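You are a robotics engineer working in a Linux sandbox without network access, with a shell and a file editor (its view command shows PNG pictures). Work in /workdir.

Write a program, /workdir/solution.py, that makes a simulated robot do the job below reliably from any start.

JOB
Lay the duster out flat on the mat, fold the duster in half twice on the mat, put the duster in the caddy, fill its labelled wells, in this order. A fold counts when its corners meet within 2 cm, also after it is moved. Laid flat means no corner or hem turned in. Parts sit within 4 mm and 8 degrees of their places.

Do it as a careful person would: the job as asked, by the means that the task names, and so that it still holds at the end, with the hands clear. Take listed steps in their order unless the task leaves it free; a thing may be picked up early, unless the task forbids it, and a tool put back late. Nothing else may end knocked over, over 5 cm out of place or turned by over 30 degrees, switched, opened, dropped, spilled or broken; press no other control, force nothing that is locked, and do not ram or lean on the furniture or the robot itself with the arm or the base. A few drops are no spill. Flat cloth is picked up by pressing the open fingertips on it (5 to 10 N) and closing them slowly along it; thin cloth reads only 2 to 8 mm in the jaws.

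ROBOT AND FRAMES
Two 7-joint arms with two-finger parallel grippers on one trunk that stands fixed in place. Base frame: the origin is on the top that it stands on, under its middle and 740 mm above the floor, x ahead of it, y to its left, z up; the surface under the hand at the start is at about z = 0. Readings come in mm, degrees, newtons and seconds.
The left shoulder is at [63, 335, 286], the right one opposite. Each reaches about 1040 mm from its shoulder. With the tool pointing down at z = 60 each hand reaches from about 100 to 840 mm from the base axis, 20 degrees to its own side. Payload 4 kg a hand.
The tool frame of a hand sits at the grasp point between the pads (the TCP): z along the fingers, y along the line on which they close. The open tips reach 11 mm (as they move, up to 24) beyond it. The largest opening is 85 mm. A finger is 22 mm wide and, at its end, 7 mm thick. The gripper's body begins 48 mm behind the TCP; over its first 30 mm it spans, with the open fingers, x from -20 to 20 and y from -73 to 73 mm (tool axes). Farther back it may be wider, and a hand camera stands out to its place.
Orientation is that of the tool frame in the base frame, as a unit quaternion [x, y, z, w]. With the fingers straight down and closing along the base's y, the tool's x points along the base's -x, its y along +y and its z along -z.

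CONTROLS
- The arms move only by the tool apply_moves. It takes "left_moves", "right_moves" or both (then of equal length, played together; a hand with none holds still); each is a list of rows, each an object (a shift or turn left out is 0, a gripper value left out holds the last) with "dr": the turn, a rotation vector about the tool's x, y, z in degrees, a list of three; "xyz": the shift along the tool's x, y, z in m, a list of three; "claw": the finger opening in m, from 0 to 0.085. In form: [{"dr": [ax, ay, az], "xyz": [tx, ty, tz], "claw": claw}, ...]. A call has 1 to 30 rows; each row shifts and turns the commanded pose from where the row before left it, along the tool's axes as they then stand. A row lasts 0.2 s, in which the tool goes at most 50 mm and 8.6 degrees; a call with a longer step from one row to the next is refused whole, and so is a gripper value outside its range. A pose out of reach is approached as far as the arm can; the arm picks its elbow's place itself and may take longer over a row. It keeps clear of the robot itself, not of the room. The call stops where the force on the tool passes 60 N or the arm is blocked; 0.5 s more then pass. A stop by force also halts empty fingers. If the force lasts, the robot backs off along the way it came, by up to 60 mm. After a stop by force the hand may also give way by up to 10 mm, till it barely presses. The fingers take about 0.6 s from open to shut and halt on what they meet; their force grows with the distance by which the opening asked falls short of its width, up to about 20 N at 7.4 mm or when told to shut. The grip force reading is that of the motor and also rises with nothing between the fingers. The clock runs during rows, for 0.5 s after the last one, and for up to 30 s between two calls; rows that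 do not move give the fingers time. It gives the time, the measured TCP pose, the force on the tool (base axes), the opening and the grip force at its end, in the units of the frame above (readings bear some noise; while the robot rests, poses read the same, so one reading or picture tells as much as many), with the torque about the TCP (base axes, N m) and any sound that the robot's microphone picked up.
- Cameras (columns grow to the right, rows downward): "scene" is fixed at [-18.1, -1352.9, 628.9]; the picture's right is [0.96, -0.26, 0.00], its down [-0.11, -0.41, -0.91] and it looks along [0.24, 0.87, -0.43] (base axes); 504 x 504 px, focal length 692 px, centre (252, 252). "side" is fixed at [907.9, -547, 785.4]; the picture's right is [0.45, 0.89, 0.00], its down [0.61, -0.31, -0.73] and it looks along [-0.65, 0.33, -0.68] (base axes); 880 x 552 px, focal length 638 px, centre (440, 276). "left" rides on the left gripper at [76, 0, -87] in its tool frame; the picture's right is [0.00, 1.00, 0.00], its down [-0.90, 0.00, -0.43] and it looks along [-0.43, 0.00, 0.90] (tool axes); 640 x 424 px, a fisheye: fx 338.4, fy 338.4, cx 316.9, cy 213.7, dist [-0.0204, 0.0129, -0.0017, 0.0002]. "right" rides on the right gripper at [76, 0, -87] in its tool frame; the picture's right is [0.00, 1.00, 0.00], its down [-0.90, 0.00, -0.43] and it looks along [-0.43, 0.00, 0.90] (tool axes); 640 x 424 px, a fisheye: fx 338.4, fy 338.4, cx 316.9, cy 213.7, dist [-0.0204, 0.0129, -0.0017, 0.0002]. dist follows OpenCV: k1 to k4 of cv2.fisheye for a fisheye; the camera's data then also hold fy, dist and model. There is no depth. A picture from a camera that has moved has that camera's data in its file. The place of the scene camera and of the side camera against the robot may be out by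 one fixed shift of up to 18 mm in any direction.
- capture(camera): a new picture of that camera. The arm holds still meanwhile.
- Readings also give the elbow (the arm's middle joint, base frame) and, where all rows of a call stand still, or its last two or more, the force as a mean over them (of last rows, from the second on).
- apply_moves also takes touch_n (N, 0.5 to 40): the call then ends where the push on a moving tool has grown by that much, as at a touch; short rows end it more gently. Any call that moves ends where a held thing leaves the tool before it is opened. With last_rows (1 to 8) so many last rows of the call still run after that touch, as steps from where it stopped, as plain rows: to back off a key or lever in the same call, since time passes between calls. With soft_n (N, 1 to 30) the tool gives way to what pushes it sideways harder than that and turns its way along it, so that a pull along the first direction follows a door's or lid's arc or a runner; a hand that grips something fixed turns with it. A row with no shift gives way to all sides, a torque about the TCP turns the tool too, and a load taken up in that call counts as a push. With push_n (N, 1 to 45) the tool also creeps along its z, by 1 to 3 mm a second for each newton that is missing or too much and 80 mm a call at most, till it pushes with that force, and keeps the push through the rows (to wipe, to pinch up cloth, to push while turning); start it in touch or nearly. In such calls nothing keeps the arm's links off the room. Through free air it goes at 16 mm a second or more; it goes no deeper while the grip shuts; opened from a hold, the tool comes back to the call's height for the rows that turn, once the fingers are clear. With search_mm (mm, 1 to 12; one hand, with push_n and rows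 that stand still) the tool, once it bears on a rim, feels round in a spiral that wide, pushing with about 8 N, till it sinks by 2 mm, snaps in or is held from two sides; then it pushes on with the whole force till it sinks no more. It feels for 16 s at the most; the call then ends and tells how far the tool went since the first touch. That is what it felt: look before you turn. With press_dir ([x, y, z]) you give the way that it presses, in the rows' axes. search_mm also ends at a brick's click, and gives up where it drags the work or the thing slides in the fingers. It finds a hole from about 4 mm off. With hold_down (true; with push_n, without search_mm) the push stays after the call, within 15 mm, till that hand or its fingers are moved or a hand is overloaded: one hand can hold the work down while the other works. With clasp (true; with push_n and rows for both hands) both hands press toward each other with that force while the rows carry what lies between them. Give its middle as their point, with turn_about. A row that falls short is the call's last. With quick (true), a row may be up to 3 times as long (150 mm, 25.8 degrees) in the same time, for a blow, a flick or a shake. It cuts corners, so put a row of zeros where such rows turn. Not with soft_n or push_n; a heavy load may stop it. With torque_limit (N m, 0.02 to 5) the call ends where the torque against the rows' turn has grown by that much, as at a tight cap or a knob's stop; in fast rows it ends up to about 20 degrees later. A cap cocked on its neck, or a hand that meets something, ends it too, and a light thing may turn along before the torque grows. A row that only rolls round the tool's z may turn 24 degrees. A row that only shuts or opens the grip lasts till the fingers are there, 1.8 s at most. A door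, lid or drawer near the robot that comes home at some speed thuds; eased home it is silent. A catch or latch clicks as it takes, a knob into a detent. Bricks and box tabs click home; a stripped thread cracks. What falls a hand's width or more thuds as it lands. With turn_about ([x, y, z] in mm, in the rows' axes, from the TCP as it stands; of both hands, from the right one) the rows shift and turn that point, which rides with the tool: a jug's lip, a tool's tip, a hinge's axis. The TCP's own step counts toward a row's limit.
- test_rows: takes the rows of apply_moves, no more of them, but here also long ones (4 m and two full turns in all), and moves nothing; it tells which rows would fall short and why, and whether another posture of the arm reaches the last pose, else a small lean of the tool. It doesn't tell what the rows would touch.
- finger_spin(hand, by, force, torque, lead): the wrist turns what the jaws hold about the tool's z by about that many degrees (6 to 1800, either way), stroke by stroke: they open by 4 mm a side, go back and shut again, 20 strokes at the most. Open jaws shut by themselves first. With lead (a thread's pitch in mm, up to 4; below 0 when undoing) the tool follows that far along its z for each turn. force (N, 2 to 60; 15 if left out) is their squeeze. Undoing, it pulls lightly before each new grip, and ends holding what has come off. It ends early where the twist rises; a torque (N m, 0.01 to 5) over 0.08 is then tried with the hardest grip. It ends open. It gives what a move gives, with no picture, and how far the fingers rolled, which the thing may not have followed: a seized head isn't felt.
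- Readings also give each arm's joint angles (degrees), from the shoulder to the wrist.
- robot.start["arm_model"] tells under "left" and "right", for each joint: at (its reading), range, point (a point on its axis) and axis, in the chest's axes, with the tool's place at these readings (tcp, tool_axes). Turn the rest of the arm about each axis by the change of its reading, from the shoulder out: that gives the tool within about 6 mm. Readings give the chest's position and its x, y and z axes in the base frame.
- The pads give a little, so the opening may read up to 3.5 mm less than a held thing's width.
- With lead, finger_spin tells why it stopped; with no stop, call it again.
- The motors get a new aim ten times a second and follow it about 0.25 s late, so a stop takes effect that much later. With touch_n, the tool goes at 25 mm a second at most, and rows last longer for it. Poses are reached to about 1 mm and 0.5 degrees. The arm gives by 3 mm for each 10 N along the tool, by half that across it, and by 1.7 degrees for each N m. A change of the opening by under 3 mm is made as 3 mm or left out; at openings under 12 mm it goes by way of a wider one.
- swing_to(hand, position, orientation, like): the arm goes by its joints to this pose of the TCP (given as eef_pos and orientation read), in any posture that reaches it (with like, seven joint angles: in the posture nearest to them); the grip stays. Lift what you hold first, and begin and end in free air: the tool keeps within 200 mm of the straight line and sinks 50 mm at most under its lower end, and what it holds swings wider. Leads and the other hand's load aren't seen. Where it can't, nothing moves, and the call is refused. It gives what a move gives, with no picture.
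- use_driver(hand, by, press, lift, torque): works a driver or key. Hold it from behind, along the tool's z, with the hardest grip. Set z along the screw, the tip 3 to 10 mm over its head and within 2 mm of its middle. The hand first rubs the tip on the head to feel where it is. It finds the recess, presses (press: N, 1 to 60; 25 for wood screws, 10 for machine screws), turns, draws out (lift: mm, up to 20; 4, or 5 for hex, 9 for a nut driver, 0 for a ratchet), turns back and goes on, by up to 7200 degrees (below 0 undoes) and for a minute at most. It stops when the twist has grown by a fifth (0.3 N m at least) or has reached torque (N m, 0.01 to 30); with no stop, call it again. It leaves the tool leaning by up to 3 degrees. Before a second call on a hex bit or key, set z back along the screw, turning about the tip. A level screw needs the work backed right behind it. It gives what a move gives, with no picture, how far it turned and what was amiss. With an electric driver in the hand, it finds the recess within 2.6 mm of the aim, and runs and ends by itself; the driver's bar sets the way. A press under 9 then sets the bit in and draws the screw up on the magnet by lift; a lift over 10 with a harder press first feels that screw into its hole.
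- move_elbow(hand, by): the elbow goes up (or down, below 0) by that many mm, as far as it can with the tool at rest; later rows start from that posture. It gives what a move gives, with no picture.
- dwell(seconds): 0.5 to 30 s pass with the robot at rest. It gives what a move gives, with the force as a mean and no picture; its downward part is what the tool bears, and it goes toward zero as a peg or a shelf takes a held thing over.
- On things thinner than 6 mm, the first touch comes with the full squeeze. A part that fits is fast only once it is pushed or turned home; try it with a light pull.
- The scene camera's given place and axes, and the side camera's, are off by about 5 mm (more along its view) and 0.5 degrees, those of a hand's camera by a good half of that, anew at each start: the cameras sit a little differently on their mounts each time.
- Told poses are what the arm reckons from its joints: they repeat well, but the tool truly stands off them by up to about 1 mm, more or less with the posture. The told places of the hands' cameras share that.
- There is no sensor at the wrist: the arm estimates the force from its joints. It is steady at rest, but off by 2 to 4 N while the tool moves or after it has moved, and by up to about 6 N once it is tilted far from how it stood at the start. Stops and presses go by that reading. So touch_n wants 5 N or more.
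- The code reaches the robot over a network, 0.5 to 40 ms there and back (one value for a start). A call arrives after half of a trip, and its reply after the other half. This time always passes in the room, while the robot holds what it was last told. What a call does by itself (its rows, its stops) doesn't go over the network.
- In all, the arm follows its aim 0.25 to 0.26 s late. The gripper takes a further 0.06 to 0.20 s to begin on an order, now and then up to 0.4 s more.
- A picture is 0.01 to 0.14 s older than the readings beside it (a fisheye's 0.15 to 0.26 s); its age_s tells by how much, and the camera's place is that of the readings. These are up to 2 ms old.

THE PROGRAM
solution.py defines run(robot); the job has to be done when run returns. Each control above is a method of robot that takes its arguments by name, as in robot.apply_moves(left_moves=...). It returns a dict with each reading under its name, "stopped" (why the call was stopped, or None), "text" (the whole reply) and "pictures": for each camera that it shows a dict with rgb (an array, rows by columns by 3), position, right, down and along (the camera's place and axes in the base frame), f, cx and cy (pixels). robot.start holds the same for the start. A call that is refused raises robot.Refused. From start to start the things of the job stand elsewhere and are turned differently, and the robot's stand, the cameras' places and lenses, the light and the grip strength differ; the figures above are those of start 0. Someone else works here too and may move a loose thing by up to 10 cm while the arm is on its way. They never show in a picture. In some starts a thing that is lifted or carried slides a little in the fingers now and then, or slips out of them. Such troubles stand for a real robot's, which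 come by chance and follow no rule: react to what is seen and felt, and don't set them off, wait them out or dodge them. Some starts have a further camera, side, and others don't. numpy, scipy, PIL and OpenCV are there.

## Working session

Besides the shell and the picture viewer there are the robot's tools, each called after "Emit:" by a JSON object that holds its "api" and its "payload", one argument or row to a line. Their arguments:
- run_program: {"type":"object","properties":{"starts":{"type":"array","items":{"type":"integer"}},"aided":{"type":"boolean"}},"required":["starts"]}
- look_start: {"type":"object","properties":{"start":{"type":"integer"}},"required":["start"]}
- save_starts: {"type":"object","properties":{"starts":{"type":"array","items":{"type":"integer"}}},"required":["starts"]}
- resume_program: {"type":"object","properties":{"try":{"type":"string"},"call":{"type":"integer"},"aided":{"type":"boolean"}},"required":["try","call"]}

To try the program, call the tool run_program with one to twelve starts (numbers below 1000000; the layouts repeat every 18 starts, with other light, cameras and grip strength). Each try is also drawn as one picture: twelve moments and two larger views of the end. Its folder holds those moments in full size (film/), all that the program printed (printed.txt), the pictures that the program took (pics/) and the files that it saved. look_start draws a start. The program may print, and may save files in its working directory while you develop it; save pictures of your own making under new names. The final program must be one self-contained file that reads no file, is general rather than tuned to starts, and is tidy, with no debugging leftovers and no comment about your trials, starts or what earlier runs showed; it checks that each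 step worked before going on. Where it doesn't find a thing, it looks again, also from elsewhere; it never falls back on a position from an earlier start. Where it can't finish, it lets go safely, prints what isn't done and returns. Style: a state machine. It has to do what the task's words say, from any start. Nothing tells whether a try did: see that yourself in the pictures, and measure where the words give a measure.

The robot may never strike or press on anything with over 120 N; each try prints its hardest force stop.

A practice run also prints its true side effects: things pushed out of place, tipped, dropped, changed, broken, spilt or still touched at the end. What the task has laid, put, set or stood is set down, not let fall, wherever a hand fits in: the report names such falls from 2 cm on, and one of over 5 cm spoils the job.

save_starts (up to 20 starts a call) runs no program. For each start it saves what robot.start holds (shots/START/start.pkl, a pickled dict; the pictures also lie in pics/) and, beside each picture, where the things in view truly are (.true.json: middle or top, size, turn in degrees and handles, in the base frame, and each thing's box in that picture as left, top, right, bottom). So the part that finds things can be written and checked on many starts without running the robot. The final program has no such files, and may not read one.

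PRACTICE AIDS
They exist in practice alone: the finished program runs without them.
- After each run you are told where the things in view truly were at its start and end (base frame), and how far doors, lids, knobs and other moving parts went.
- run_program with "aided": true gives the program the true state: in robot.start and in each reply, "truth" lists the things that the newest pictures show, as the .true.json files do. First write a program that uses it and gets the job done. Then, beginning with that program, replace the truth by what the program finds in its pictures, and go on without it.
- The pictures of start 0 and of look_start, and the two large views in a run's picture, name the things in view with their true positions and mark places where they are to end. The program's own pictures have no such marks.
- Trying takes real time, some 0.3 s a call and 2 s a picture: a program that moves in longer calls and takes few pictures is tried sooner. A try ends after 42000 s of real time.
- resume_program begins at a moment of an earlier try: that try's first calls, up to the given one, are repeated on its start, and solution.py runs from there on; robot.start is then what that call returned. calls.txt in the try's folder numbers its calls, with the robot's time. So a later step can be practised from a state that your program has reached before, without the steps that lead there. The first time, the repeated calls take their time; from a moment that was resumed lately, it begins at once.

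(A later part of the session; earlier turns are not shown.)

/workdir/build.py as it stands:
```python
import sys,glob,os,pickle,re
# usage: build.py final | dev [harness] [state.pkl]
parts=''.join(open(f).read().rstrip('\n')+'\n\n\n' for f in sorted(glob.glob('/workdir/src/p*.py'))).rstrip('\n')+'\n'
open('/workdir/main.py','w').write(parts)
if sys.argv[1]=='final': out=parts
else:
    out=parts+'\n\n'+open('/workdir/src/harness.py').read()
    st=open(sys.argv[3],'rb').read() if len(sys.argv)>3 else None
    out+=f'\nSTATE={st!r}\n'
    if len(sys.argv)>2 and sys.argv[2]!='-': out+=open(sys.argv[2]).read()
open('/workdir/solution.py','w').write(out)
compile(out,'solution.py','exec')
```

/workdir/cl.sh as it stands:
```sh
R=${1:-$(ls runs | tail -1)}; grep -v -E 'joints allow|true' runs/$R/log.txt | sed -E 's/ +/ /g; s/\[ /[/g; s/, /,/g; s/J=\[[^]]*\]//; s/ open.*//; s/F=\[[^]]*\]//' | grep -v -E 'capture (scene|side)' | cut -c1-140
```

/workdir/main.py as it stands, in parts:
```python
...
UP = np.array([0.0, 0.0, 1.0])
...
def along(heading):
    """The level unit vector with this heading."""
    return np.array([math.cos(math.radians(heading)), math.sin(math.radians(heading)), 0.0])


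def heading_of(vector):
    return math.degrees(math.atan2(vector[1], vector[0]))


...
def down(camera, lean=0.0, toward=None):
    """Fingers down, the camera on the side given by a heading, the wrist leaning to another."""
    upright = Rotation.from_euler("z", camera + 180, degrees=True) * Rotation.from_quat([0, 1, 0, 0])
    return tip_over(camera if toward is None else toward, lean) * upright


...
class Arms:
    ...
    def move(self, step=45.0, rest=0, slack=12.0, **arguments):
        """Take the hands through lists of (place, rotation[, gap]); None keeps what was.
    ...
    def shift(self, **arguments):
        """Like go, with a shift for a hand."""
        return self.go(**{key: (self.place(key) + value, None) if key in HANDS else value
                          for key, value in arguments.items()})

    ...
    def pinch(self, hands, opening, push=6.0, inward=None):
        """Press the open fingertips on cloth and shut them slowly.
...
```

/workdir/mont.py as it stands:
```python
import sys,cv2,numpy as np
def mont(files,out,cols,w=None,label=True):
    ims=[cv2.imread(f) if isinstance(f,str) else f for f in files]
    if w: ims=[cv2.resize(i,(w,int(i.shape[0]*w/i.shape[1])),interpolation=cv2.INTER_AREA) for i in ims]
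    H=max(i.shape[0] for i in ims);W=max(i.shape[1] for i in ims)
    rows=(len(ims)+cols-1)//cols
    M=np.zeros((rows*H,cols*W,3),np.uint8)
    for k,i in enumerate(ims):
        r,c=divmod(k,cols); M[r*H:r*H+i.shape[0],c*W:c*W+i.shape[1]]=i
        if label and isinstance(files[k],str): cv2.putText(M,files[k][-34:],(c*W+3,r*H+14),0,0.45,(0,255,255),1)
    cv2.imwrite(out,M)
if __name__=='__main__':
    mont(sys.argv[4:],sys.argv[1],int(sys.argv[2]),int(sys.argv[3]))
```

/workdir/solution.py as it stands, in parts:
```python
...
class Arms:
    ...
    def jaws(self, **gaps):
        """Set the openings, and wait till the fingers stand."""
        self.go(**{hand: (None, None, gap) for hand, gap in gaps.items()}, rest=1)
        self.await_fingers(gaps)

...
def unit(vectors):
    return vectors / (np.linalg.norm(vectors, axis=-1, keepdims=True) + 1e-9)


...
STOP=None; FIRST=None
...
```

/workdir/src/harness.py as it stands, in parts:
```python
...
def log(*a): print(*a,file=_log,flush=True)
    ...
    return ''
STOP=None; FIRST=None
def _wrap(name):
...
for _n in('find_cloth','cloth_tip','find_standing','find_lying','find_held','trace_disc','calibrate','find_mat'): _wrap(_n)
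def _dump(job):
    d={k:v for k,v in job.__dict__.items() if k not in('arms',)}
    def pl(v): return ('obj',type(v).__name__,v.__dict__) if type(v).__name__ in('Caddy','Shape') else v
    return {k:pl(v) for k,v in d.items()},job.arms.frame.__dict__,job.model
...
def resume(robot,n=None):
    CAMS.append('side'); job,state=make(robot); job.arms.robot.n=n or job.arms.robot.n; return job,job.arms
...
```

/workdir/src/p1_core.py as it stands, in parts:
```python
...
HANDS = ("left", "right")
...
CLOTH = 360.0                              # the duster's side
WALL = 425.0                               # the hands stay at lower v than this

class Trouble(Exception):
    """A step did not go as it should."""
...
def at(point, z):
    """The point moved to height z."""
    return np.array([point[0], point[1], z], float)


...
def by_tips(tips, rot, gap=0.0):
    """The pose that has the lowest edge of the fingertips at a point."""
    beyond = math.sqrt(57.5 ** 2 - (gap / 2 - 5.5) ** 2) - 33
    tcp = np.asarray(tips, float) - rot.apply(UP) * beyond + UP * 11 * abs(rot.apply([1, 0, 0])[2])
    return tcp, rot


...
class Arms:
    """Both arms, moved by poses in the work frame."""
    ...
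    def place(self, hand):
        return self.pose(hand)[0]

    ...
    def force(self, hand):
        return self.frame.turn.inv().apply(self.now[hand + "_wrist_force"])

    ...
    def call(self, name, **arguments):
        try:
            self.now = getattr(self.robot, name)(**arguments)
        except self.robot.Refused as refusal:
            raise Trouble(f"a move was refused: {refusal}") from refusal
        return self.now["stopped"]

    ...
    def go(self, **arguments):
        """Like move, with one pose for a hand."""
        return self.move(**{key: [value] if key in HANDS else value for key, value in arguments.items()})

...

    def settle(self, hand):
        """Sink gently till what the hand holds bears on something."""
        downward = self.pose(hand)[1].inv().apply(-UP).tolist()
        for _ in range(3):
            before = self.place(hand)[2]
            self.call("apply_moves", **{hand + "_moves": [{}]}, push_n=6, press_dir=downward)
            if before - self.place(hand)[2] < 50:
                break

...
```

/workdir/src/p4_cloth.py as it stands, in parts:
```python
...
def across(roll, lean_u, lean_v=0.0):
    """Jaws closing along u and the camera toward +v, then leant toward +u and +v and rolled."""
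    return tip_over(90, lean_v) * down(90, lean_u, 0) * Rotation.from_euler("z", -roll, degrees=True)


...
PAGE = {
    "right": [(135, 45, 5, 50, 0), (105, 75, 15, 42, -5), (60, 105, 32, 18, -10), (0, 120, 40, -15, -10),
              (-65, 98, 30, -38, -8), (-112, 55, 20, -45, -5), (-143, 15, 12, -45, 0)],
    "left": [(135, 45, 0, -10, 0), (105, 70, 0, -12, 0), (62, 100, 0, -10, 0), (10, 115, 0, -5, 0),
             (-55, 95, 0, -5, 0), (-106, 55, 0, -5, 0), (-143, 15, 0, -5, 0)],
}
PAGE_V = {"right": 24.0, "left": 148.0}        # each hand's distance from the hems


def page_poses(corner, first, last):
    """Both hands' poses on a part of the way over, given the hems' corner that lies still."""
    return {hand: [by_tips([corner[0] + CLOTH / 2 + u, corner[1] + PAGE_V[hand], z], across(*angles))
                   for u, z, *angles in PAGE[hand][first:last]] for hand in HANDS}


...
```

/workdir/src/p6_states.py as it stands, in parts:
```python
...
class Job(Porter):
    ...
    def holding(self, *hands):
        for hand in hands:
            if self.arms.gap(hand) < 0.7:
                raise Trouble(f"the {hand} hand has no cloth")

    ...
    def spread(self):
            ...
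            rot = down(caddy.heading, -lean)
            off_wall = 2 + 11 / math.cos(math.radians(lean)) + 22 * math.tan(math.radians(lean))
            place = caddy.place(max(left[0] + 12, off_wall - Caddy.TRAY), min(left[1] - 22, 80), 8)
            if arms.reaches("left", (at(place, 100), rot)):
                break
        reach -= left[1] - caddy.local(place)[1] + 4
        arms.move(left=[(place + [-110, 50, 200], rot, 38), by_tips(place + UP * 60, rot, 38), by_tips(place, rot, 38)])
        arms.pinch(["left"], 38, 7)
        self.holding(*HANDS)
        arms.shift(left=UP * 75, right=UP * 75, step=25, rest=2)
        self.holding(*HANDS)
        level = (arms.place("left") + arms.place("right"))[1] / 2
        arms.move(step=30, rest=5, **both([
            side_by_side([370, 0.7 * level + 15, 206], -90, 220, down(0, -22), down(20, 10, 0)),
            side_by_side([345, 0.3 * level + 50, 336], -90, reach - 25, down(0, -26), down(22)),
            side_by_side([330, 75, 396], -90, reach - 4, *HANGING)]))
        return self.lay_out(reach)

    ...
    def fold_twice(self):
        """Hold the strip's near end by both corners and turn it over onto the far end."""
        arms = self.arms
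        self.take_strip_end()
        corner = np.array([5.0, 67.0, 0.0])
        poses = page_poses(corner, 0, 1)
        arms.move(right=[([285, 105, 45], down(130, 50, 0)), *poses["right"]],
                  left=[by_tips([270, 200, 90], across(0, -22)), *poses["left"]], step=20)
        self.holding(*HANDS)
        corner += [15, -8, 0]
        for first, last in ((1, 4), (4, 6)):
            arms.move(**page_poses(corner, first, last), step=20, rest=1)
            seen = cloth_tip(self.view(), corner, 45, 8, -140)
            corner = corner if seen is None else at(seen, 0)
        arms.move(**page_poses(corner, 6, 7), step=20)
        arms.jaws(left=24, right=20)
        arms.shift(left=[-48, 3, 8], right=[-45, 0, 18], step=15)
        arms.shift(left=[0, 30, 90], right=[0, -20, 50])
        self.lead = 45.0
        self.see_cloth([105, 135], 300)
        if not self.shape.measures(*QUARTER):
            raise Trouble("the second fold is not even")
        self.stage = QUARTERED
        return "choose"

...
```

View /workdir/a.png

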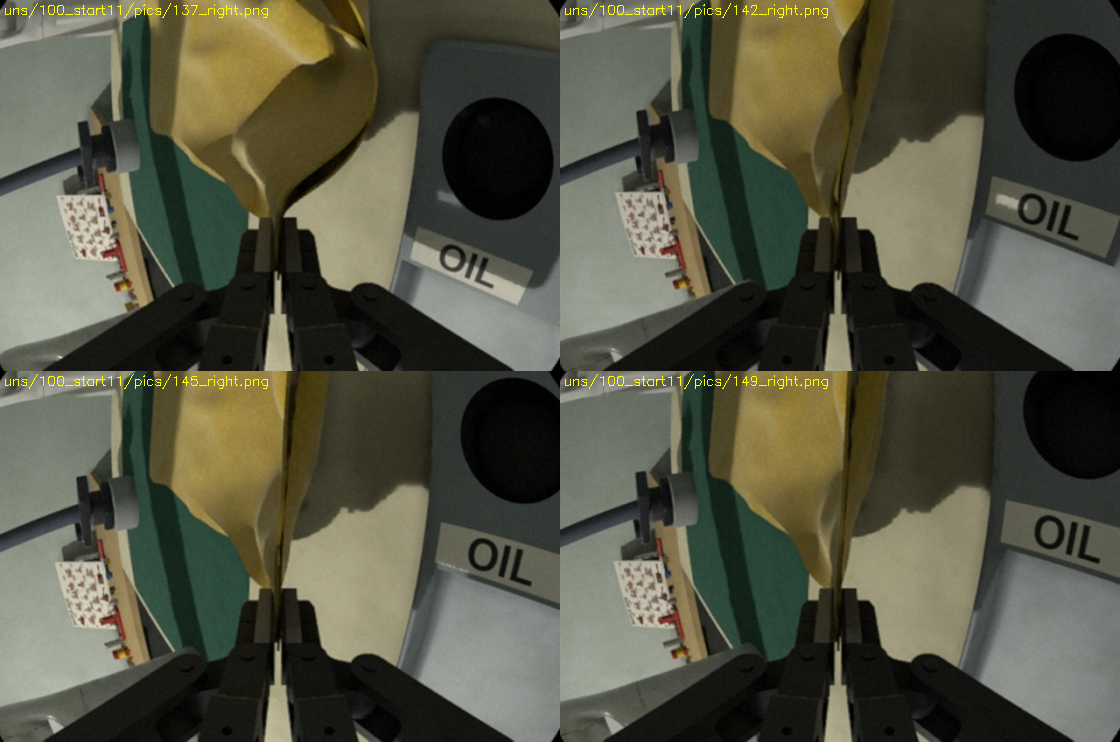

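```bash
cd /workdir && python - <<'E'
import re
p='src/p4_cloth.py'; s=open(p).read()
s=s.replace('''PAGE_V = {"right": 24.0, "left": 148.0}        # each hand's distance from the hems


def page_poses(corner, first, last):
    """Both hands' poses on a part of the way over, given the hems' corner that lies still."""
    return {hand: [by_tips([corner[0] + CLOTH / 2 + u, corner[1] + PAGE_V[hand], z], across(*angles))
                   for u, z, *angles in PAGE[hand][first:last]] for hand in HANDS}
''','''PAGE_WIDTH = 146.0        # from the hems to where the left hand holds the strip's end


def page_poses(corner, distance, first, last):
    """Poses on a part of the way over, given the hems' corner that lies still and the hands' distance."""
    levels = {"left": corner[1] + PAGE_WIDTH, "right": corner[1] + PAGE_WIDTH - distance}
    return {hand: [by_tips([corner[0] + CLOTH / 2 + u, levels[hand], z], across(*angles))
                   for u, z, *angles in PAGE[hand][first:last]] for hand in HANDS}
''')
open(p,'w').write(s)
p='src/p1_core.py'; s=open(p).read()
s=s.replace('''    def settle(self, hand):''','''    def tauten(self, most):
        """Draw the right hand away from the left till the cloth between them pulls; give the slack there was."""
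        start = self.place("right")
        away = unit(at(start - self.place("left"), 0) * [0, 1, 0])
        self.call("dwell", seconds=1.0)
        rest = self.force("left")
        for distance in range(6, most + 1, 6):
            self.go(right=(start + away * distance, None), rest=4)
            pull = (self.force("left") - rest) @ away
            if pull > 3:
                return distance - pull / CLOTH_STIFFNESS
        raise Trouble("the cloth between the hands did not tauten")

    def settle(self, hand):''')
s=s.replace('''WALL = 425.0''','''CLOTH_STIFFNESS = 0.4                      # N per mm, between two hands that stretch it
WALL = 425.0''')
open(p,'w').write(s)
p='src/p6_states.py'; s=open(p).read()
s=s.replace('''        poses = page_poses(corner, 0, 1)
''','''        poses = page_poses(corner, 108, 0, 1)
''').replace('''        self.holding(*HANDS)
        corner += [15, -8, 0]
''','''        self.holding(*HANDS)
        distance = 108 + arms.tauten(66)
        corner += [15, -8, 0]
''').replace('page_poses(corner, first, last), step','page_poses(corner, distance, first, last), step').replace('page_poses(corner, 6, 7)','page_poses(corner, distance, 6, 7)')
open(p,'w').write(s)
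p='src/harness.py'; s=open(p).read()
s=s.replace("def _dump(job):","""_tauten=Arms.tauten
def _t(self,*a):
    r=_tauten(self,*a); log('   tauten',round(r,1)); return r
Arms.tauten=_t
def _dump(job):""")
open(p,'w').write(s)
E
cat > f2.sh <<'E'
# fold-2 summary: corners at captures and at the end
for r in "$@"; do echo "--- $r"; awk '/== fold_twice/{p=1} /== (put_in|end)/{if(p&&!q){print "   END " o; q=1}} p&&!q{ if($0~/own \[\[/){o=$0; sub(/.*own /,"",o); sub(/ open.*/,"",o)} if($0~/ ap l /){l=$0; sub(/.*gap=/,"",l); sub(/ .*/,"",l)} if($0~/ ap r /){r=$0; sub(/.*ap r /,"",r); g=r; sub(/ F=.*/,"",r); sub(/.*gap=/,"",g); sub(/ .*/,"",g)} if($0~/capture right/)print "   " o " L" l " R" g " " r; if($0~/tauten|^!!/)print }' runs/$r/log.txt | sed -E 's/, /,/g; s/ +/ /g; s/\[ /[/g'; done
E
python build.py dev - runs/099_start11/state_100_fold_twice.pkl && sed -i 's/^STOP=None/STOP="put_in"/' solution.py
```

```text
(no output)
```

Emit:
{"api": "resume_program", "payload": {
  "try": "099_start11",
  "call": 100,
  "aided": true
}}

```text
start 11: the program ran to its end; ended at 241 s after 28 calls; force stops 0; side effects: none; picture: runs/101_start11/film.png
truly, at the start (base frame, mm): duster middle [464.0, -454.0, 17.0], its own corners [[320.0, -486.0, 12.0], [483.0, -606.0, 5.0], [583.0, -480.0, 5.0], [428.0, -313.0, 5.0]], 35% lying open; mat top [110.0, -103.0, 2.0], turned 45.0 degrees; caddy top [461.0, -454.0, 4.0], turned 52.0 degrees; caddy middle [485.0, -423.0, 13.0], turned -38.0 degrees; tool oil dropper middle [174.0, -433.0, 54.0], turned -163.0 degrees; polish tin middle [370.0, -238.0, 23.0], turned 126.0 degrees; grease stick middle [277.0, -375.0, 40.0], turned 76.0 degrees; round brush middle [311.0, -289.0, 53.0], turned -53.0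 degrees; deep twenty-four socket middle [584.0, -682.0, 33.0], turned -57.0 degrees; short thirty-two socket middle [524.0, -744.0, 19.0], turned 151.0 degrees; spark plug socket middle [641.0, -624.0, 32.0], turned -66.0 degrees; tall socket extension middle [638.0, -740.0, 63.0], turned -75.0 degrees; deep eighteen socket middle [576.0, -797.0, 33.0], turned 165.0 degrees; deep twenty-seven socket middle [698.0, -679.0, 33.0], turned -60.0 degrees; drive adaptor middle [705.0, -565.0, 20.0], turned -58.0 degrees; short twenty-four socket middle [756.0, -619.0, 19.0], turned 175.0 degrees
truly, at the end (base frame, mm): duster middle [268.0, -58.0, 9.0], its own corners [[142.0, -34.0, 6.0], [162.0, -43.0, 8.0], [156.0, -43.0, 10.0], [153.0, -35.0, 3.0]], 26% lying open; mat top [110.0, -103.0, 2.0], turned 45.0 degrees; caddy top [461.0, -453.0, 4.0], turned 52.0 degrees; caddy middle [484.0, -422.0, 13.0], turned -38.0 degrees; tool oil dropper middle [578.0, -127.0, 54.0], turned 167.0 degrees; polish tin middle [729.0, -316.0, 23.0], turned 126.0 degrees; grease stick middle [628.0, -179.0, 40.0], turned 17.0 degrees; round brush middle [682.0, -231.0, 53.0], turned -55.0 degrees
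The job is done.
```

```bash
cd /workdir; sh f2.sh 101_start11; grep -E 'ap r' runs/101_start11/log.txt | sed -n 5,14p | cut -c1-90; python mont.py a.png 2 560 $(ls runs/101_start11/pics/*_right.png | tail -2)
```

```text
--- 101_start11
 [[-70,45,6],[283,92,27],[292,90,13],[-63,53,3]] D 365/365 L1.9 R85.1 [335.9 129.5 109.1]
 tauten 33.7
 [[-16,69,6],[187,68,137],[197,53,143],[-7,76,3]] D 213/254 L1.9 R2.6 [191. 59.2 144. ]
 [[-16,69,6],[42,81,65],[43,63,73],[-7,76,3]] D 59/89 L1.9 R2.6 [40.3 71.8 72.6]
 [[-26,71,6],[-6,79,8],[-10,75,10],[-18,78,3]] D 22/22 L85.1 R85.1 [103. 79.8 197.6]
 END [[-26,71,6],[-6,79,8],[-10,75,10],[-18,78,3]] D 22/22
#110 t=214.3 ap r [335.9  96.8  60.9] F=[ 1.6  3.  -0.4] gap=2.6 J=[  3  59  26  88 -40  9
#111 t=215.8 ap r [335.9  90.7  61.1] F=[ 1.1  3.  -0.3] gap=2.6 J=[  3  59  26  89 -39  9
#112 t=217.3 ap r [335.9  84.8  60.9] F=[ 1.3  3.3 -0.2] gap=2.6 J=[  2  59  26  90 -39  9
#113 t=218.8 ap r [336.4  78.9  60.8] F=[ 1.6  3.2 -0.3] gap=2.6 J=[  2  58  26  90 -39  9
#114 t=220.4 ap r [335.2  72.9  61. ] F=[1.8 3.6 0. ] gap=2.6 J=[  2  58  26  92 -38  89  
#115 t=221.9 ap r [335.9  67.6  60.9] F=[1.5 5.  0. ] gap=2.6 J=[  1  58  26  92 -38  89  
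#116 t=223.4 ap r [335.9  61.   61.4] F=[ 0.7  6.8 -0.4] gap=2.6 J=[  1  58  27  93 -37  8
#117 t=227.3 ap r [191.   59.2 144. ] F=[ 1.1  5.1 -0.4] gap=2.6 J=[ 93   5  49 144  26  2
#119 t=231.2 ap r [40.3 71.8 72.6] F=[-0.8  2.1  0.8] gap=2.6 J=[107  45  16 118  26  54 -
#121 t=232.3 ap r [ 6.7 73.6 32.8] F=[-0.6 -0.8  2.1] gap=2.6 J=[102  52   9 109  23  59 -
```

View /workdir/a.png

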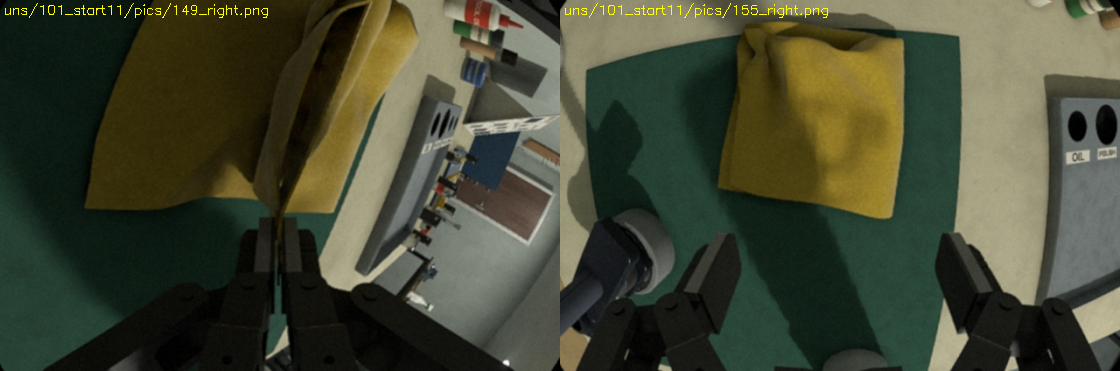

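```bash
cd /workdir && sh cl.sh 101_start11 | sed -n '/^#119/,/^#125/p' | cut -c1-90; for r in 099_start3 099_start8 099_start10 094_start0 094_start2 094_start5 094_start6 094_start7; do echo "-- $r"; sh cl.sh $r | awk '/== fold_twice/{p=1} /== put_in/{p=0} p' | awk '/cloth_tip/{n++} n>=3' | grep -E 'own|tip' | head -4 | cut -c1-70 | tr '\n' ' ' | sed -E 's/own//g; s/ +/ /g; s/D [0-9]+\/[0-9]+//g'; echo; done
```

```text
#119 t=231.2 ap l [60.7 217.8 78.5]  gap=1.9  
#119 t=231.2 ap r [40.3 71.8 72.6]  gap=2.6  
 own [[-16,69,6],[42,81,65],[43,63,73],[-7,76,3]] D 59/89
#120 capture right own [[-16,69,6],[42,81,65],[43,63,73],[-7,76,3]] D 59/89
 cloth_tip [-10.5 71.2 8. ]
#121 t=232.3 ap l [23.1 216.8 39.8]  gap=1.9  
#121 t=232.3 ap r [6.7 73.6 32.8]  gap=2.6  
 own [[-17,69,6],[10,82,25],[8,64,33],[-9,77,3]] D 30/37
#122 t=233.7 ap l [23. 216.6 39.4]  gap=24.0  
#122 t=233.7 ap r [6.7 73.9 33.3]  gap=19.8  
 own [[-21,71,8],[3,83,21],[0,78,26],[-12,77,3]] D 26/29
#123 t=235.0 ap l [-25. 220.3 47.3]  gap=24.0  
#123 t=235.0 ap r [-38.5 74.1 51.8]  gap=20.5  
 own [[-26,71,6],[-6,79,8],[-10,75,10],[-18,78,3]] D 22/22
#124 t=236.1 ap l [-25.4 250.1 137. ]  gap=24.0  
#124 t=236.1 ap r [-38.9 53.5 102.1]  gap=20.5  
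#125 t=239.2 ap l [-71.1 268.3 299.7]  gap=85.1  
-- 099_start3
 cloth_tip [-1.4 66.3 8. ] [[-6,60,6],[23,66,32],[24,62,36],[1,67,3]]  [[-8,59,5],[8,69,36],[6,71,39],[0,66,3]]  [[-21,61,6],[-18,73,34],[-16,76,34],[-16,70,3]]  
-- 099_start8
 cloth_tip [21.7 50.2 8. ] [[13,48,4],[28,54,47],[45,57,31],[18,57,3]]  [[12,47,6],[22,50,42],[43,57,43],[16,56,3]]  [[11,48,5],[8,45,6],[18,49,22],[16,57,3]]  
-- 099_start10
 cloth_tip [-3.5 68.4 8. ] [[-3,65,4],[24,68,30],[18,69,38],[4,72,3]]  [[-4,64,5],[18,69,25],[3,81,37],[2,71,3]]  [[-5,66,5],[7,68,6],[-3,78,6],[2,73,3]]  
-- 094_start0
 cloth_tip [-4.2 65.6 8. ] [[-7,58,4],[18,61,25],[21,59,41],[5,66,3]]  [[-8,58,6],[7,64,33],[4,68,39],[4,66,3]]  [[-8,58,5],[-4,60,6],[-7,65,7],[4,66,3]]  
-- 094_start2
 cloth_tip [19.6 50.2 8. ] [[14,48,6],[32,47,39],[52,52,25],[21,55,3]]  [[11,48,5],[25,48,37],[57,54,29],[19,56,3]]  [[6,49,5],[4,47,6],[13,48,10],[14,57,3]]  
-- 094_start5
 cloth_tip [11.9 46. 8. ] [[5,47,6],[28,47,42],[23,57,44],[15,52,3]]  [[4,47,5],[19,49,38],[16,64,39],[14,51,3]]  [[4,47,5],[3,45,7],[6,58,8],[14,51,3]]  
-- 094_start6
 cloth_tip [14. 56.5 8. ] [[0,58,7],[25,65,43],[23,69,46],[8,64,3]]  [[0,58,7],[14,71,44],[14,82,43],[8,64,3]]  [[-1,57,5],[-4,64,6],[1,75,8],[8,64,3]]  
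-- 094_start7
 cloth_tip [-5.6 67. 8. ] [[-11,64,5],[22,73,28],[17,68,36],[-2,66,3]]  [[-12,63,6],[8,73,30],[1,78,36],[-2,66,3]]  [[-12,63,5],[-2,66,6],[-5,71,9],[-2,66,3]]  
```

```bash
cd /workdir && python - <<'E'
p='src/p4_cloth.py'; s=open(p).read()
s=s.replace('(-65, 98, 30, -38, -8), (-112, 55, 20, -45, -5), (-143, 15, 12, -45, 0)]','(-72, 106, 30, -38, -8), (-122, 64, 20, -45, -5), (-145, 22, 12, -45, 0)]')
s=s.replace('(-55, 95, 0, -5, 0), (-106, 55, 0, -5, 0), (-143, 15, 0, -5, 0)]','(-62, 100, 0, -5, 0), (-114, 60, 0, -5, 0), (-143, 17, 0, -5, 0)]')
open(p,'w').write(s)
p='src/p6_states.py'; s=open(p).read()
s=s.replace('arms.jaws(left=24, right=20)','arms.jaws(left=24, right=18)').replace('right=[-45, 0, 18], step=15','right=[-45, 0, 10], step=15').replace('right=[0, -20, 50])','right=[0, -20, 52])')
open(p,'w').write(s)
E
cat > r2.sh <<'E'
# build for a fold-2 resume: r2.sh RUN CALL [stop]
python build.py dev - $(ls runs/$1/state_$(printf %03d $2)_*.pkl | tail -1) && sed -i "s/^STOP=None/STOP=\"${3:-put_in}\"/" solution.py
E
cat > f3.sh <<'E'
for r in "$@"; do echo "-- $r"; sh cl.sh $r | awk '/== fold_twice/{p=1} /== put_in/{p=0} p' | awk '/cloth_tip/{n++} n>=3' | grep -E 'own|tip' | head -5 | cut -c1-70 | tr '\n' ' ' | sed -E 's/own//g; s/ +/ /g; s/D [0-9]+\/[0-9]+//g; s/#.*//'; echo; done
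E
sh r2.sh 099_start11 100
```

```text
(no output)
```

Emit:
{"api": "resume_program", "payload": {
  "try": "099_start11",
  "call": 100,
  "aided": true
}}

```text
start 11: the program ran to its end; ended at 313 s after 57 calls; force stops 0; side effects: duster is still touched; picture: runs/102_start11/film.png
truly, at the start (base frame, mm): duster middle [464.0, -454.0, 17.0], its own corners [[320.0, -486.0, 12.0], [483.0, -606.0, 5.0], [583.0, -480.0, 5.0], [428.0, -313.0, 5.0]], 35% lying open; mat top [110.0, -103.0, 2.0], turned 45.0 degrees; caddy top [461.0, -454.0, 4.0], turned 52.0 degrees; caddy middle [485.0, -423.0, 13.0], turned -38.0 degrees; tool oil dropper middle [174.0, -433.0, 54.0], turned -163.0 degrees; polish tin middle [370.0, -238.0, 23.0], turned 126.0 degrees; grease stick middle [277.0, -375.0, 40.0], turned 76.0 degrees; round brush middle [311.0, -289.0, 53.0], turned -53.0 degrees; deep twenty-four socket middle [584.0, -682.0, 33.0], turned -57.0 degrees; short thirty-two socket middle [524.0, -744.0, 19.0], turned 151.0 degrees; spark plug socket middle [641.0, -624.0, 32.0], turned -66.0 degrees; tall socket extension middle [638.0, -740.0, 63.0], turned -75.0 degrees; deep eighteen socket middle [576.0, -797.0, 33.0], turned 165.0 degrees; deep twenty-seven socket middle [698.0, -679.0, 33.0], turned -60.0 degrees; drive adaptor middle [705.0, -565.0, 20.0], turned -58.0 degrees; short twenty-four socket middle [756.0, -619.0, 19.0], turned 175.0 degrees
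truly, at the end (base frame, mm): duster middle [275.0, -221.0, 142.0], its own corners [[180.0, -332.0, 130.0], [282.0, -168.0, 71.0], [259.0, -212.0, 101.0], [192.0, -257.0, 62.0]], 13% lying open; mat top [110.0, -103.0, 2.0], turned 45.0 degrees; caddy top [461.0, -453.0, 4.0], turned 52.0 degrees; caddy middle [484.0, -422.0, 13.0], turned -38.0 degrees; tool oil dropper middle [578.0, -127.0, 54.0], turned 167.0 degrees; polish tin middle [729.0, -316.0, 23.0], turned 126.0 degrees; grease stick middle [628.0, -179.0, 40.0], turned 17.0 degrees; round brush middle [682.0, -231.0, 53.0], turned -55.0 degrees
fold_twice: the second fold is not even
lay_anew: a move was stopped: stopped in row 8 (left hand): the arm was blocked (upper arm on something outside); the commanded pose is now the measured one
recover: a move was stopped: stopped in row 3 (left hand): the arm was blocked (upper arm on something outside); the commanded pose is now the measured one
recover: a move was stopped: stopped in row 3 (left hand): the arm was blocked (upper arm on something outside); the commanded pose is now the measured one
recover: a move was stopped: stopped in row 3 (left hand): the arm was blocked (upper arm on something outside); the commanded pose is now the measured one
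recover: a move was stopped: stopped in row 2 (left hand): the arm was blocked (upper arm on something outside); the commanded pose is now the measured one
recover: a move was stopped: stopped in row 3 (left hand): the arm was blocked (upper arm on something outside); the commanded pose is now the measured one
the hands may not be clear: a move was stopped: stopped in row 3 (left hand): the arm was blocked (upper arm on something outside); the commanded pose is now the measured one
Not done: lay the duster flat, fold it once, fold it again, put it in the caddy, put the oil in its well, put the polish in its well, put the grease in its well, put the brush in its well.
```

```bash
cd /workdir; sh f2.sh 102_start11; sh f3.sh 102_start11; sh r2.sh 099_start9 107
```

```text
--- 102_start11
 [[-72,44,6],[278,87,35],[286,77,24],[-66,53,3]] D 360/360 L1.9 R85.1 [335.9 129.5 109.1]
 tauten 33.2
 [[-4,55,5],[177,74,147],[197,49,150],[1,64,3]] D 201/248 L1.9 R1.9 [190.6 59. 143.1]
 [[-4,55,5],[30,76,81],[37,48,88],[1,64,3]] D 42/94 L1.9 R1.9 [39.6 59. 82.2]
 [[-5,56,5],[-13,71,5],[1,43,3],[0,65,3]] D 32/32 L85.1 R85.1 [102.3 80.5 198.4]
!! TROUBLE the second fold is not even
 [[-5,56,5],[-13,71,5],[1,43,3],[0,65,3]] D 32/32 L85.1 R85.1 [377. 219.5 277.7]
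 [[-5,56,5],[-13,71,5],[1,43,3],[0,65,3]] D 32/32 L85.1 R85.1 [217.7 3.5 368.9]
 [[-5,56,5],[-13,71,5],[1,43,3],[0,65,3]] D 32/32 L85.1 R85.1 [380.4 -17. 265.1]
 [[-5,56,5],[-13,71,5],[1,43,3],[0,65,3]] D 32/32 L85.1 R85.1 [276.1 -26.8 397.7]
 [[-5,56,5],[-13,71,5],[1,43,3],[0,65,3]] D 32/32 L85.1 R85.1 [91.8 78.8 256.8]
 [[-74,162,5],[-83,178,5],[-69,151,3],[-70,170,3]] D 31/31 L85.1 R85.1 [107.8 44. 398.5]
!! TROUBLE a move was stopped: stopped in row 8 (left hand): the arm was blocked (upper arm on something outside); the commanded pose is now the measured one
!! TROUBLE a move was stopped: stopped in row 3 (left hand): the arm was blocked (upper arm on something outside); the commanded pose is now the measured one
!! TROUBLE a move was stopped: stopped in row 3 (left hand): the arm was blocked (upper arm on something outside); the commanded pose is now the measured one
!! TROUBLE a move was stopped: stopped in row 3 (left hand): the arm was blocked (upper arm on something outside); the commanded pose is now the measured one
!! TROUBLE a move was stopped: stopped in row 2 (left hand): the arm was blocked (upper arm on something outside); the commanded pose is now the measured one
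!! TROUBLE a move was stopped: stopped in row 3 (left hand): the arm was blocked (upper arm on something outside); the commanded pose is now the measured one
 END [[211,-112,130],[168,76,71],[182,28,101],[167,-51,62]] D 193/202
-- 102_start11
 cloth_tip [-0.7 57.9 8. ] [[-4,55,6],[8,81,41],[11,51,47],[0,65,3]]  [[-5,56,5],[-4,76,31],[16,47,39],[0,65,3]]  [[-5,56,5],[-13,71,5],[1,43,3],[0,65,3]]  
```

Emit:
{"api": "resume_program", "payload": {
  "try": "099_start9",
  "call": 107,
  "aided": true
}}

```text
start 9: the program ran to its end; ended at 280 s after 39 calls; force stops 0; side effects: none; picture: runs/103_start9/film.png
truly, at the start (base frame, mm): duster middle [409.0, -511.0, 17.0], its own corners [[263.0, -524.0, 12.0], [407.0, -664.0, 5.0], [523.0, -552.0, 5.0], [393.0, -367.0, 5.0]], 35% lying open; mat top [110.0, -103.0, 2.0], turned 45.0 degrees; caddy top [407.0, -510.0, 4.0], turned 45.0 degrees; caddy middle [434.0, -483.0, 13.0], turned -45.0 degrees; tool oil dropper middle [206.0, -420.0, 54.0], turned -105.0 degrees; polish tin middle [362.0, -257.0, 23.0], turned 96.0 degrees; grease stick middle [258.0, -356.0, 40.0], turned -135.0 degrees; round brush middle [316.0, -374.0, 53.0], turned -57.0 degrees; short thirty-two socket middle [524.0, -744.0, 19.0], turned 151.0 degrees; deep twenty-four socket middle [584.0, -682.0, 33.0], turned -57.0 degrees; spark plug socket middle [641.0, -624.0, 32.0], turned -66.0 degrees; tall socket extension middle [638.0, -740.0, 63.0], turned -75.0 degrees; deep eighteen socket middle [576.0, -797.0, 33.0], turned 165.0 degrees; deep twenty-seven socket middle [698.0, -679.0, 33.0], turned -60.0 degrees; drive adaptor middle [705.0, -565.0, 20.0], turned -58.0 degrees; short twenty-four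 socket middle [756.0, -619.0, 19.0], turned 175.0 degrees
truly, at the end (base frame, mm): duster middle [287.0, -67.0, 8.0], its own corners [[146.0, -52.0, 4.0], [223.0, -121.0, 10.0], [383.0, -119.0, 6.0], [157.0, -52.0, 3.0]], 28% lying open; mat top [110.0, -103.0, 2.0], turned 45.0 degrees; caddy top [407.0, -510.0, 4.0], turned 44.0 degrees; caddy middle [434.0, -483.0, 13.0], turned -46.0 degrees; tool oil dropper middle [596.0, -142.0, 54.0], turned -149.0 degrees; polish tin middle [716.0, -329.0, 23.0], turned 96.0 degrees; grease stick middle [647.0, -195.0, 40.0], turned 135.0 degrees; round brush middle [698.0, -245.0, 53.0], turned -57.0 degrees
fold_twice: a move fell short of its pose
recover: a move fell short of its pose
recover: a move fell short of its pose
recover: a move fell short of its pose
recover: a move fell short of its pose
recover: a move fell short of its pose
Not done: fold it again, put it in the caddy, put the oil in its well, put the polish in its well, put the grease in its well, put the brush in its well.
```

```bash
cd /workdir; sh f2.sh 103_start9; sh f3.sh 103_start9
```

```text
--- 103_start9
 [[-72,44,5],[271,120,16],[284,115,1],[-64,53,3]] D 363/363 L2.4 R85.2 [336.3 131.5 108.3]
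 tauten 46.0
 [[-11,62,4],[199,47,134],[296,168,1],[-3,69,3]] D 324/324 L2.4 R1.6 [193.3 49.4 144. ]
!! TROUBLE a move fell short of its pose
!! TROUBLE a move fell short of its pose
!! TROUBLE a move fell short of its pose
!! TROUBLE a move fell short of its pose
!! TROUBLE a move fell short of its pose
!! TROUBLE a move fell short of its pose
 END [[-11,62,4],[93,67,10],[204,182,6],[-3,69,3]] D 246/246
-- 103_start9
```

```bash
cd /workdir && for i in 33 35 40 49 53; do echo "## e$i"; grep -E 'edgegrip|squeeze|pinch|ori\(' e$i.py | cut -c1-130 | head -9; done; grep -n -A12 'def edgegrip' lib*.py | cut -c1-150 | head -16; sh cl.sh 103_start9 | grep -B4 -A3 -m1 TROUBLE; grep -A1 -E '^#12[5-9]' runs/103_start9/log.txt | grep -E 'ap r|>' | cut -c1-220 | head -8
```

```text
## e33
    b.go(left=([-150,230,420],ori(0,-10),85))
    p=np.array([77,208,0]);R=ori(90,15);op=56
## e35
    RL=ori(90,20);RR=ori(90,12);S=135;op=66
## e40
    R=ori(a)
    squeeze(b,HANDS,36)
    R=ori(0)
    b.path(left=[(b.pose('left')[0]+[0,0,90],None,40),([100,208,160],None)],right=[(b.pose('right')[0]+[0,0,90],None,40),([380,165
    RL=ori(175,20)
    R=ori(160,50,0)
## e49
    p=np.array([360,175,32.]);R=ori(58,35)
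    q=np.array([320,340,32.]);R2=ori(70,35)
    b.path(right=[(p+Z*60,R),(q+Z*60,R2),(q,R2)][:1]);R2=ori(-20,35)
    RL=ori(a,-22); RR=ori(a-30,10,a)
    b.pinch('right',pr,RR,op=24,hover=60)
    b.pinch('left',pl,RL,op=26,hover=60)
    b.path(**W(([370,-60,230],220,ori(0,-22),ori(-30,10,0)),([345,20,360],270,ori(0,-26),ori(-10,0)),([325,75,420],295,ori(-10,28,
    b.path(**W(([325,75,365],295,ori(-10,26,175),ori(10,5,90)),([270,75,320],295,ori(-10,22,175),ori(15,12,100)),([90,70,170],295,
    RL=ori(-20,5,90);RR=ori(20,20,150)
## e53
    b.path(left=[(b.pose('left')[0]+[0,25,60],ori(0,10,180)),([-20,300,300],ori(0))]);c=b.duster()
    b.go(right=(b.pose('right')[0]+[20,0,110],ori(90)));b.duster()
    b.go(right=([100,130,230],ori(90,10,-90)))
lib1.py:132:def edgegrip(b,h,c,out,R,op=30,inset=27,push=6,zs=2,follow=1.):
lib1.py-133-    p=np.r_[c[:2],0]-hv(out)*(inset-op/2)
lib1.py-134-    b.path(**{h:[(tcp(p+Z*(zs+45),R,op),R,op),(tcp(p+Z*(zs+4),R,op),R,op)]})
lib1.py-135-    gs=list(np.arange(op-6,12.5,-6));rows=[{}]*3;g0=op
lib1.py-136-    for g in gs+[0]:
lib1.py-137-        if g==0: rows+=[{'claw':0.,'xyz':loc(b,h,-hv(out)*g0/2*follow)}]
lib1.py-138-        else: rows+=[{'claw':g/1000,'xyz':loc(b,h,-hv(out)*(g0-g)/2*follow)}]
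lib1.py-139-        g0=g
lib1.py-140-    b.call('apply_moves',[h],**{h+'_moves':rows+[{}]*3},push_n=push,press_dir=R.inv().apply(-Z).tolist())
lib1.py-141-    b.duster()
lib1.py-142-def pinch2(b,h,p,R,op=30,push=7,zs=4,d=None,st=5):
lib1.py-143-    p=np.r_[p[:2],0]
lib1.py-144-    b.path(**{h:[(tcp(p+Z*(zs+45),R,op),R,op),(tcp(p+Z*(zs+4),R,op),R,op)]})
 cloth_tip [-6.1 62.3 8. ]
#129 t=263.6 ap l [68.8 210.5 94.1]  gap=2.4  
#129 t=263.6 ap r [52.8 50.1 97.8]  gap=1.6  
 own [[-11,62,4],[61,48,91],[204,184,7],[-3,69,3]] D 247/247
!! TROUBLE a move fell short of its pose
== recover after call 129 rt=568 cpu=1
#130 t=266.3 ap l [67.5 209. 93.8]  gap=24.4  
#130 t=266.3 ap r [53.7 52.5 97.4]  gap=23.6  
#125 t=255.3 ap r [337.4  53.4  61.8] F=[-0.6  6.1 -0.9] gap=1.6 J=[  0  58  27  93 -37  89  96] 
     > right joints allow a turn about the tool's z of: [110.0, -180.0]
#126 t=256.8 ap r [338.7  48.4  61.4] F=[-0.8  8.9 -2.7] gap=1.6 J=[  0  58  27  94 -36  88  96] 
     > right joints allow a turn about the tool's z of: [110.0, -180.0]
#127 t=260.9 ap r [193.3  49.4 144. ] F=[ 3.5  8.1 -1.6] gap=1.6 J=[ 50   4   3 145  35  27   5] 
     > left joints allow a turn about the tool's z of: [320.0, -120.0] right joints allow a turn about the tool's z of: [180.0, -170.0]
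#129 t=263.6 ap r [52.8 50.1 97.8] F=[0.6 8.1 0.6] gap=1.6 J=[ 90  38  -9 124  39  61 -64] 
     > right hand out of reach, approached as far as the arm can: row 9 (row 9: the arm would meet the robot's body; short by 7.0 mm and 1.0 degrees) left joints allow a turn about the tool's z of: [340.0, -120.0] right 
```

```bash
cd /workdir && cat > x10.py <<'E'
LEAN=16; OP=52; INS=36
@guarded
def run(robot):
    job,arms=resume(robot); self=job
    c=self.shape.corners
    outward = heading_of(c[2] + c[1] - c[3] - c[0])
    out,side=along(outward),along(outward+90)
    rot=down(88+outward,LEAN,outward)
    edge=lambda p,s: at(p+out*((c[2]-p)@out*0.5)-out*(INS-OP/2)+side*s,0)
    pl,pr=edge(c[2],-18),edge(c[1],24)
    arms.move(right=[([300,40,200],down(90,10,0),OP),(*by_tips(pr+UP*100,rot,OP),OP)],
              left=[([60,240,230],down(40),OP),(*by_tips(pl+[-30,0,110],rot,OP),OP)])
    arms.move(left=[by_tips(pl+UP*60,rot,OP),by_tips(pl+UP*16,rot,OP)],right=[by_tips(pr+UP*60,rot,OP),by_tips(pr+UP*16,rot,OP)])
    arms.robot.capture(camera='right')
    arms.pinch(['right'],OP,7,inward=-out)
    arms.robot.capture(camera='right')
    arms.pinch(['left'],OP,7,inward=-out)
    arms.shift(left=[10,0,60],right=[10,0,60],step=15,rest=2)
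    arms.robot.capture(camera='right'); arms.robot.capture(camera='side')
E
python build.py dev x10.py runs/099_start11/state_100_fold_twice.pkl
```

```text
(no output)
```

Emit:
{"api": "resume_program", "payload": {
  "try": "099_start11",
  "call": 100,
  "aided": true
}}

```text
start 11: the program ran to its end; ended at 206 s after 9 calls; force stops 0; side effects: duster is still touched; picture: runs/104_start11/film.png
truly, at the start (base frame, mm): duster middle [464.0, -454.0, 17.0], its own corners [[320.0, -486.0, 12.0], [483.0, -606.0, 5.0], [583.0, -480.0, 5.0], [428.0, -313.0, 5.0]], 35% lying open; mat top [110.0, -103.0, 2.0], turned 45.0 degrees; caddy top [461.0, -454.0, 4.0], turned 52.0 degrees; caddy middle [485.0, -423.0, 13.0], turned -38.0 degrees; tool oil dropper middle [174.0, -433.0, 54.0], turned -163.0 degrees; polish tin middle [370.0, -238.0, 23.0], turned 126.0 degrees; grease stick middle [277.0, -375.0, 40.0], turned 76.0 degrees; round brush middle [311.0, -289.0, 53.0], turned -53.0 degrees; deep twenty-four socket middle [584.0, -682.0, 33.0], turned -57.0 degrees; short thirty-two socket middle [524.0, -744.0, 19.0], turned 151.0 degrees; spark plug socket middle [641.0, -624.0, 32.0], turned -66.0 degrees; tall socket extension middle [638.0, -740.0, 63.0], turned -75.0 degrees; deep eighteen socket middle [576.0, -797.0, 33.0], turned 165.0 degrees; deep twenty-seven socket middle [698.0, -679.0, 33.0], turned -60.0 degrees; drive adaptor middle [705.0, -565.0, 20.0], turned -58.0 degrees; short twenty-four socket middle [756.0, -619.0, 19.0], turned 175.0 degrees
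truly, at the end (base frame, mm): duster middle [268.0, -68.0, 10.0], its own corners [[72.0, -2.0, 6.0], [336.0, -248.0, 2.0], [346.0, -248.0, 1.0], [83.0, -1.0, 3.0]], 50% lying open; mat top [110.0, -103.0, 2.0], turned 45.0 degrees; caddy top [461.0, -453.0, 4.0], turned 52.0 degrees; caddy middle [484.0, -422.0, 13.0], turned -38.0 degrees; tool oil dropper middle [578.0, -127.0, 54.0], turned 167.0 degrees; polish tin middle [729.0, -316.0, 23.0], turned 126.0 degrees; grease stick middle [628.0, -179.0, 40.0], turned 17.0 degrees; round brush middle [682.0, -231.0, 53.0], turned -55.0 degrees
```

```bash
cd /workdir; sh cl.sh 104_start11 | cut -c1-100; python mont.py a.png 3 500 $(ls runs/104_start11/pics/*_right.png | tail -3)
```

```text
#101 t=195.8 ap l [237.8 205.6 128.3]  gap=52.5  
#101 t=195.8 ap r [259. 67. 119.3]  gap=52.5  
 own [[-104,46,6],[256,44,2],[262,54,1],[-96,54,3]] D 366/366
#102 t=196.9 ap l [264.1 204. 39.1]  gap=52.5  
#102 t=196.9 ap r [270.7 65.3 34. ]  gap=52.5  
#103 capture right own [[-104,46,6],[256,44,2],[262,54,1],[-96,54,3]] D 366/366
#104 t=200.3 ap r [259.4 68.1 25.3]  gap=0.0  
 own [[-104,46,6],[252,46,2],[259,55,1],[-96,54,3]] D 363/363
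#105 capture right own [[-104,46,6],[252,46,2],[259,55,1],[-96,54,3]] D 363/363
#106 t=203.6 ap l [239.6 203.1 30. ]  gap=1.9  
 own [[-104,46,6],[243,41,3],[247,49,0],[-97,54,3]] D 351/352
#107 t=205.5 ap l [249. 201.7 85.3]  gap=1.9  
#107 t=205.5 ap r [254. 63.4 79.8]  gap=0.0  
 own [[-98,45,6],[262,57,2],[269,64,1],[-91,53,3]] D 368/368
#108 capture right own [[-98,45,6],[262,57,2],[269,64,1],[-91,53,3]] D 368/368
```

View /workdir/a.png

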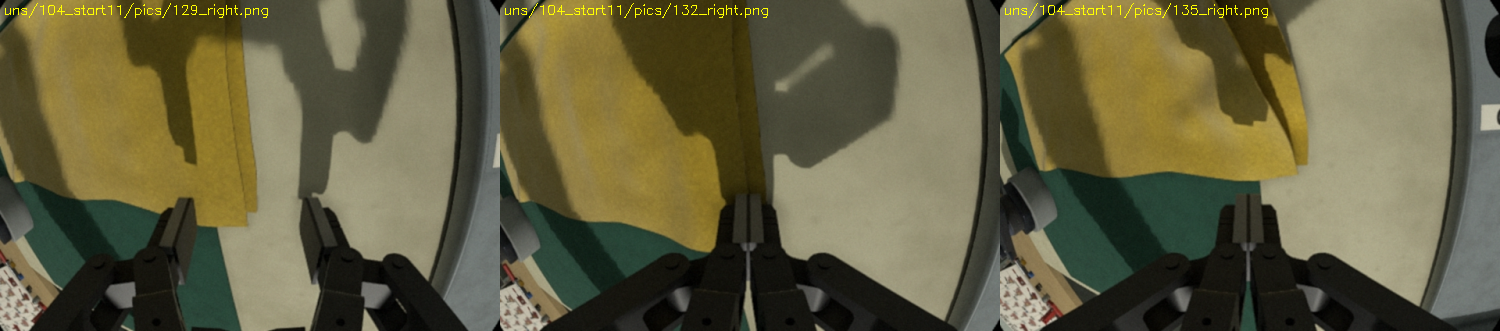

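```bash
cd /workdir && cat > x11.py <<'E'
LEAN=8
@guarded
def run(robot):
    job,arms=resume(robot); self=job
    corners=self.shape.corners
    spine = at(corners[2], 0)
    outward = heading_of(corners[2] + corners[1] - corners[3] - corners[0])
    rot = down(88 + outward, LEAN, outward)
    place = spine - along(outward) * 19 - along(outward + 90) * 18
    lookout = spine + [75, -95, 130], down(175, 50, 5), 85
    arms.move(right=[([380, 70, 230], down(120, 25, 15)), lookout],
              left=[([60, 240, 230], down(40), 58), (*by_tips(place + [-30, 0, 110], rot, 58), 58)])
    arms.move(left=[by_tips(place + UP * 60, rot, 58), by_tips(place + UP * 12, rot, 58)])
    arms.robot.capture(camera='right')
    arms.pinch(["left"], 58, inward=-along(outward))
    arms.robot.capture(camera='right')
    arms.move(left=[by_tips(spine + [-40, -22, 50], down(88, 10, 215)),
                    by_tips(spine + [-44, -37, 118], down(88, 25, 215))], step=15, rest=2)
    for d,r in (([-44,-37,145],down(88,25,215)),([-44,-37,175],down(88,25,215)),([-44,-20,175],down(88,35,235)),([-44,10,175],down(88,35,235))):
        arms.move(left=[by_tips(spine+d,r)],step=15,rest=2)
        arms.robot.capture(camera='right')
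E
python build.py dev x11.py runs/099_start11/state_100_fold_twice.pkl
```

```text
(no output)
```

Emit:
{"api": "resume_program", "payload": {
  "try": "099_start11",
  "call": 100,
  "aided": true
}}

```text
start 11: the program ran to its end; ended at 210 s after 14 calls; force stops 0; side effects: duster is still touched; picture: runs/105_start11/film.png
truly, at the start (base frame, mm): duster middle [464.0, -454.0, 17.0], its own corners [[320.0, -486.0, 12.0], [483.0, -606.0, 5.0], [583.0, -480.0, 5.0], [428.0, -313.0, 5.0]], 35% lying open; mat top [110.0, -103.0, 2.0], turned 45.0 degrees; caddy top [461.0, -454.0, 4.0], turned 52.0 degrees; caddy middle [485.0, -423.0, 13.0], turned -38.0 degrees; tool oil dropper middle [174.0, -433.0, 54.0], turned -163.0 degrees; polish tin middle [370.0, -238.0, 23.0], turned 126.0 degrees; grease stick middle [277.0, -375.0, 40.0], turned 76.0 degrees; round brush middle [311.0, -289.0, 53.0], turned -53.0 degrees; deep twenty-four socket middle [584.0, -682.0, 33.0], turned -57.0 degrees; short thirty-two socket middle [524.0, -744.0, 19.0], turned 151.0 degrees; spark plug socket middle [641.0, -624.0, 32.0], turned -66.0 degrees; tall socket extension middle [638.0, -740.0, 63.0], turned -75.0 degrees; deep eighteen socket middle [576.0, -797.0, 33.0], turned 165.0 degrees; deep twenty-seven socket middle [698.0, -679.0, 33.0], turned -60.0 degrees; drive adaptor middle [705.0, -565.0, 20.0], turned -58.0 degrees; short twenty-four socket middle [756.0, -619.0, 19.0], turned 175.0 degrees
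truly, at the end (base frame, mm): duster middle [350.0, -80.0, 52.0], its own corners [[171.0, -82.0, 6.0], [469.0, -124.0, 77.0], [457.0, -107.0, 84.0], [181.0, -78.0, 3.0]], 35% lying open; mat top [110.0, -103.0, 2.0], turned 45.0 degrees; caddy top [461.0, -453.0, 4.0], turned 52.0 degrees; caddy middle [484.0, -422.0, 13.0], turned -38.0 degrees; tool oil dropper middle [578.0, -127.0, 54.0], turned 167.0 degrees; polish tin middle [729.0, -316.0, 23.0], turned 126.0 degrees; grease stick middle [628.0, -179.0, 40.0], turned 17.0 degrees; round brush middle [682.0, -231.0, 53.0], turned -55.0 degrees
```

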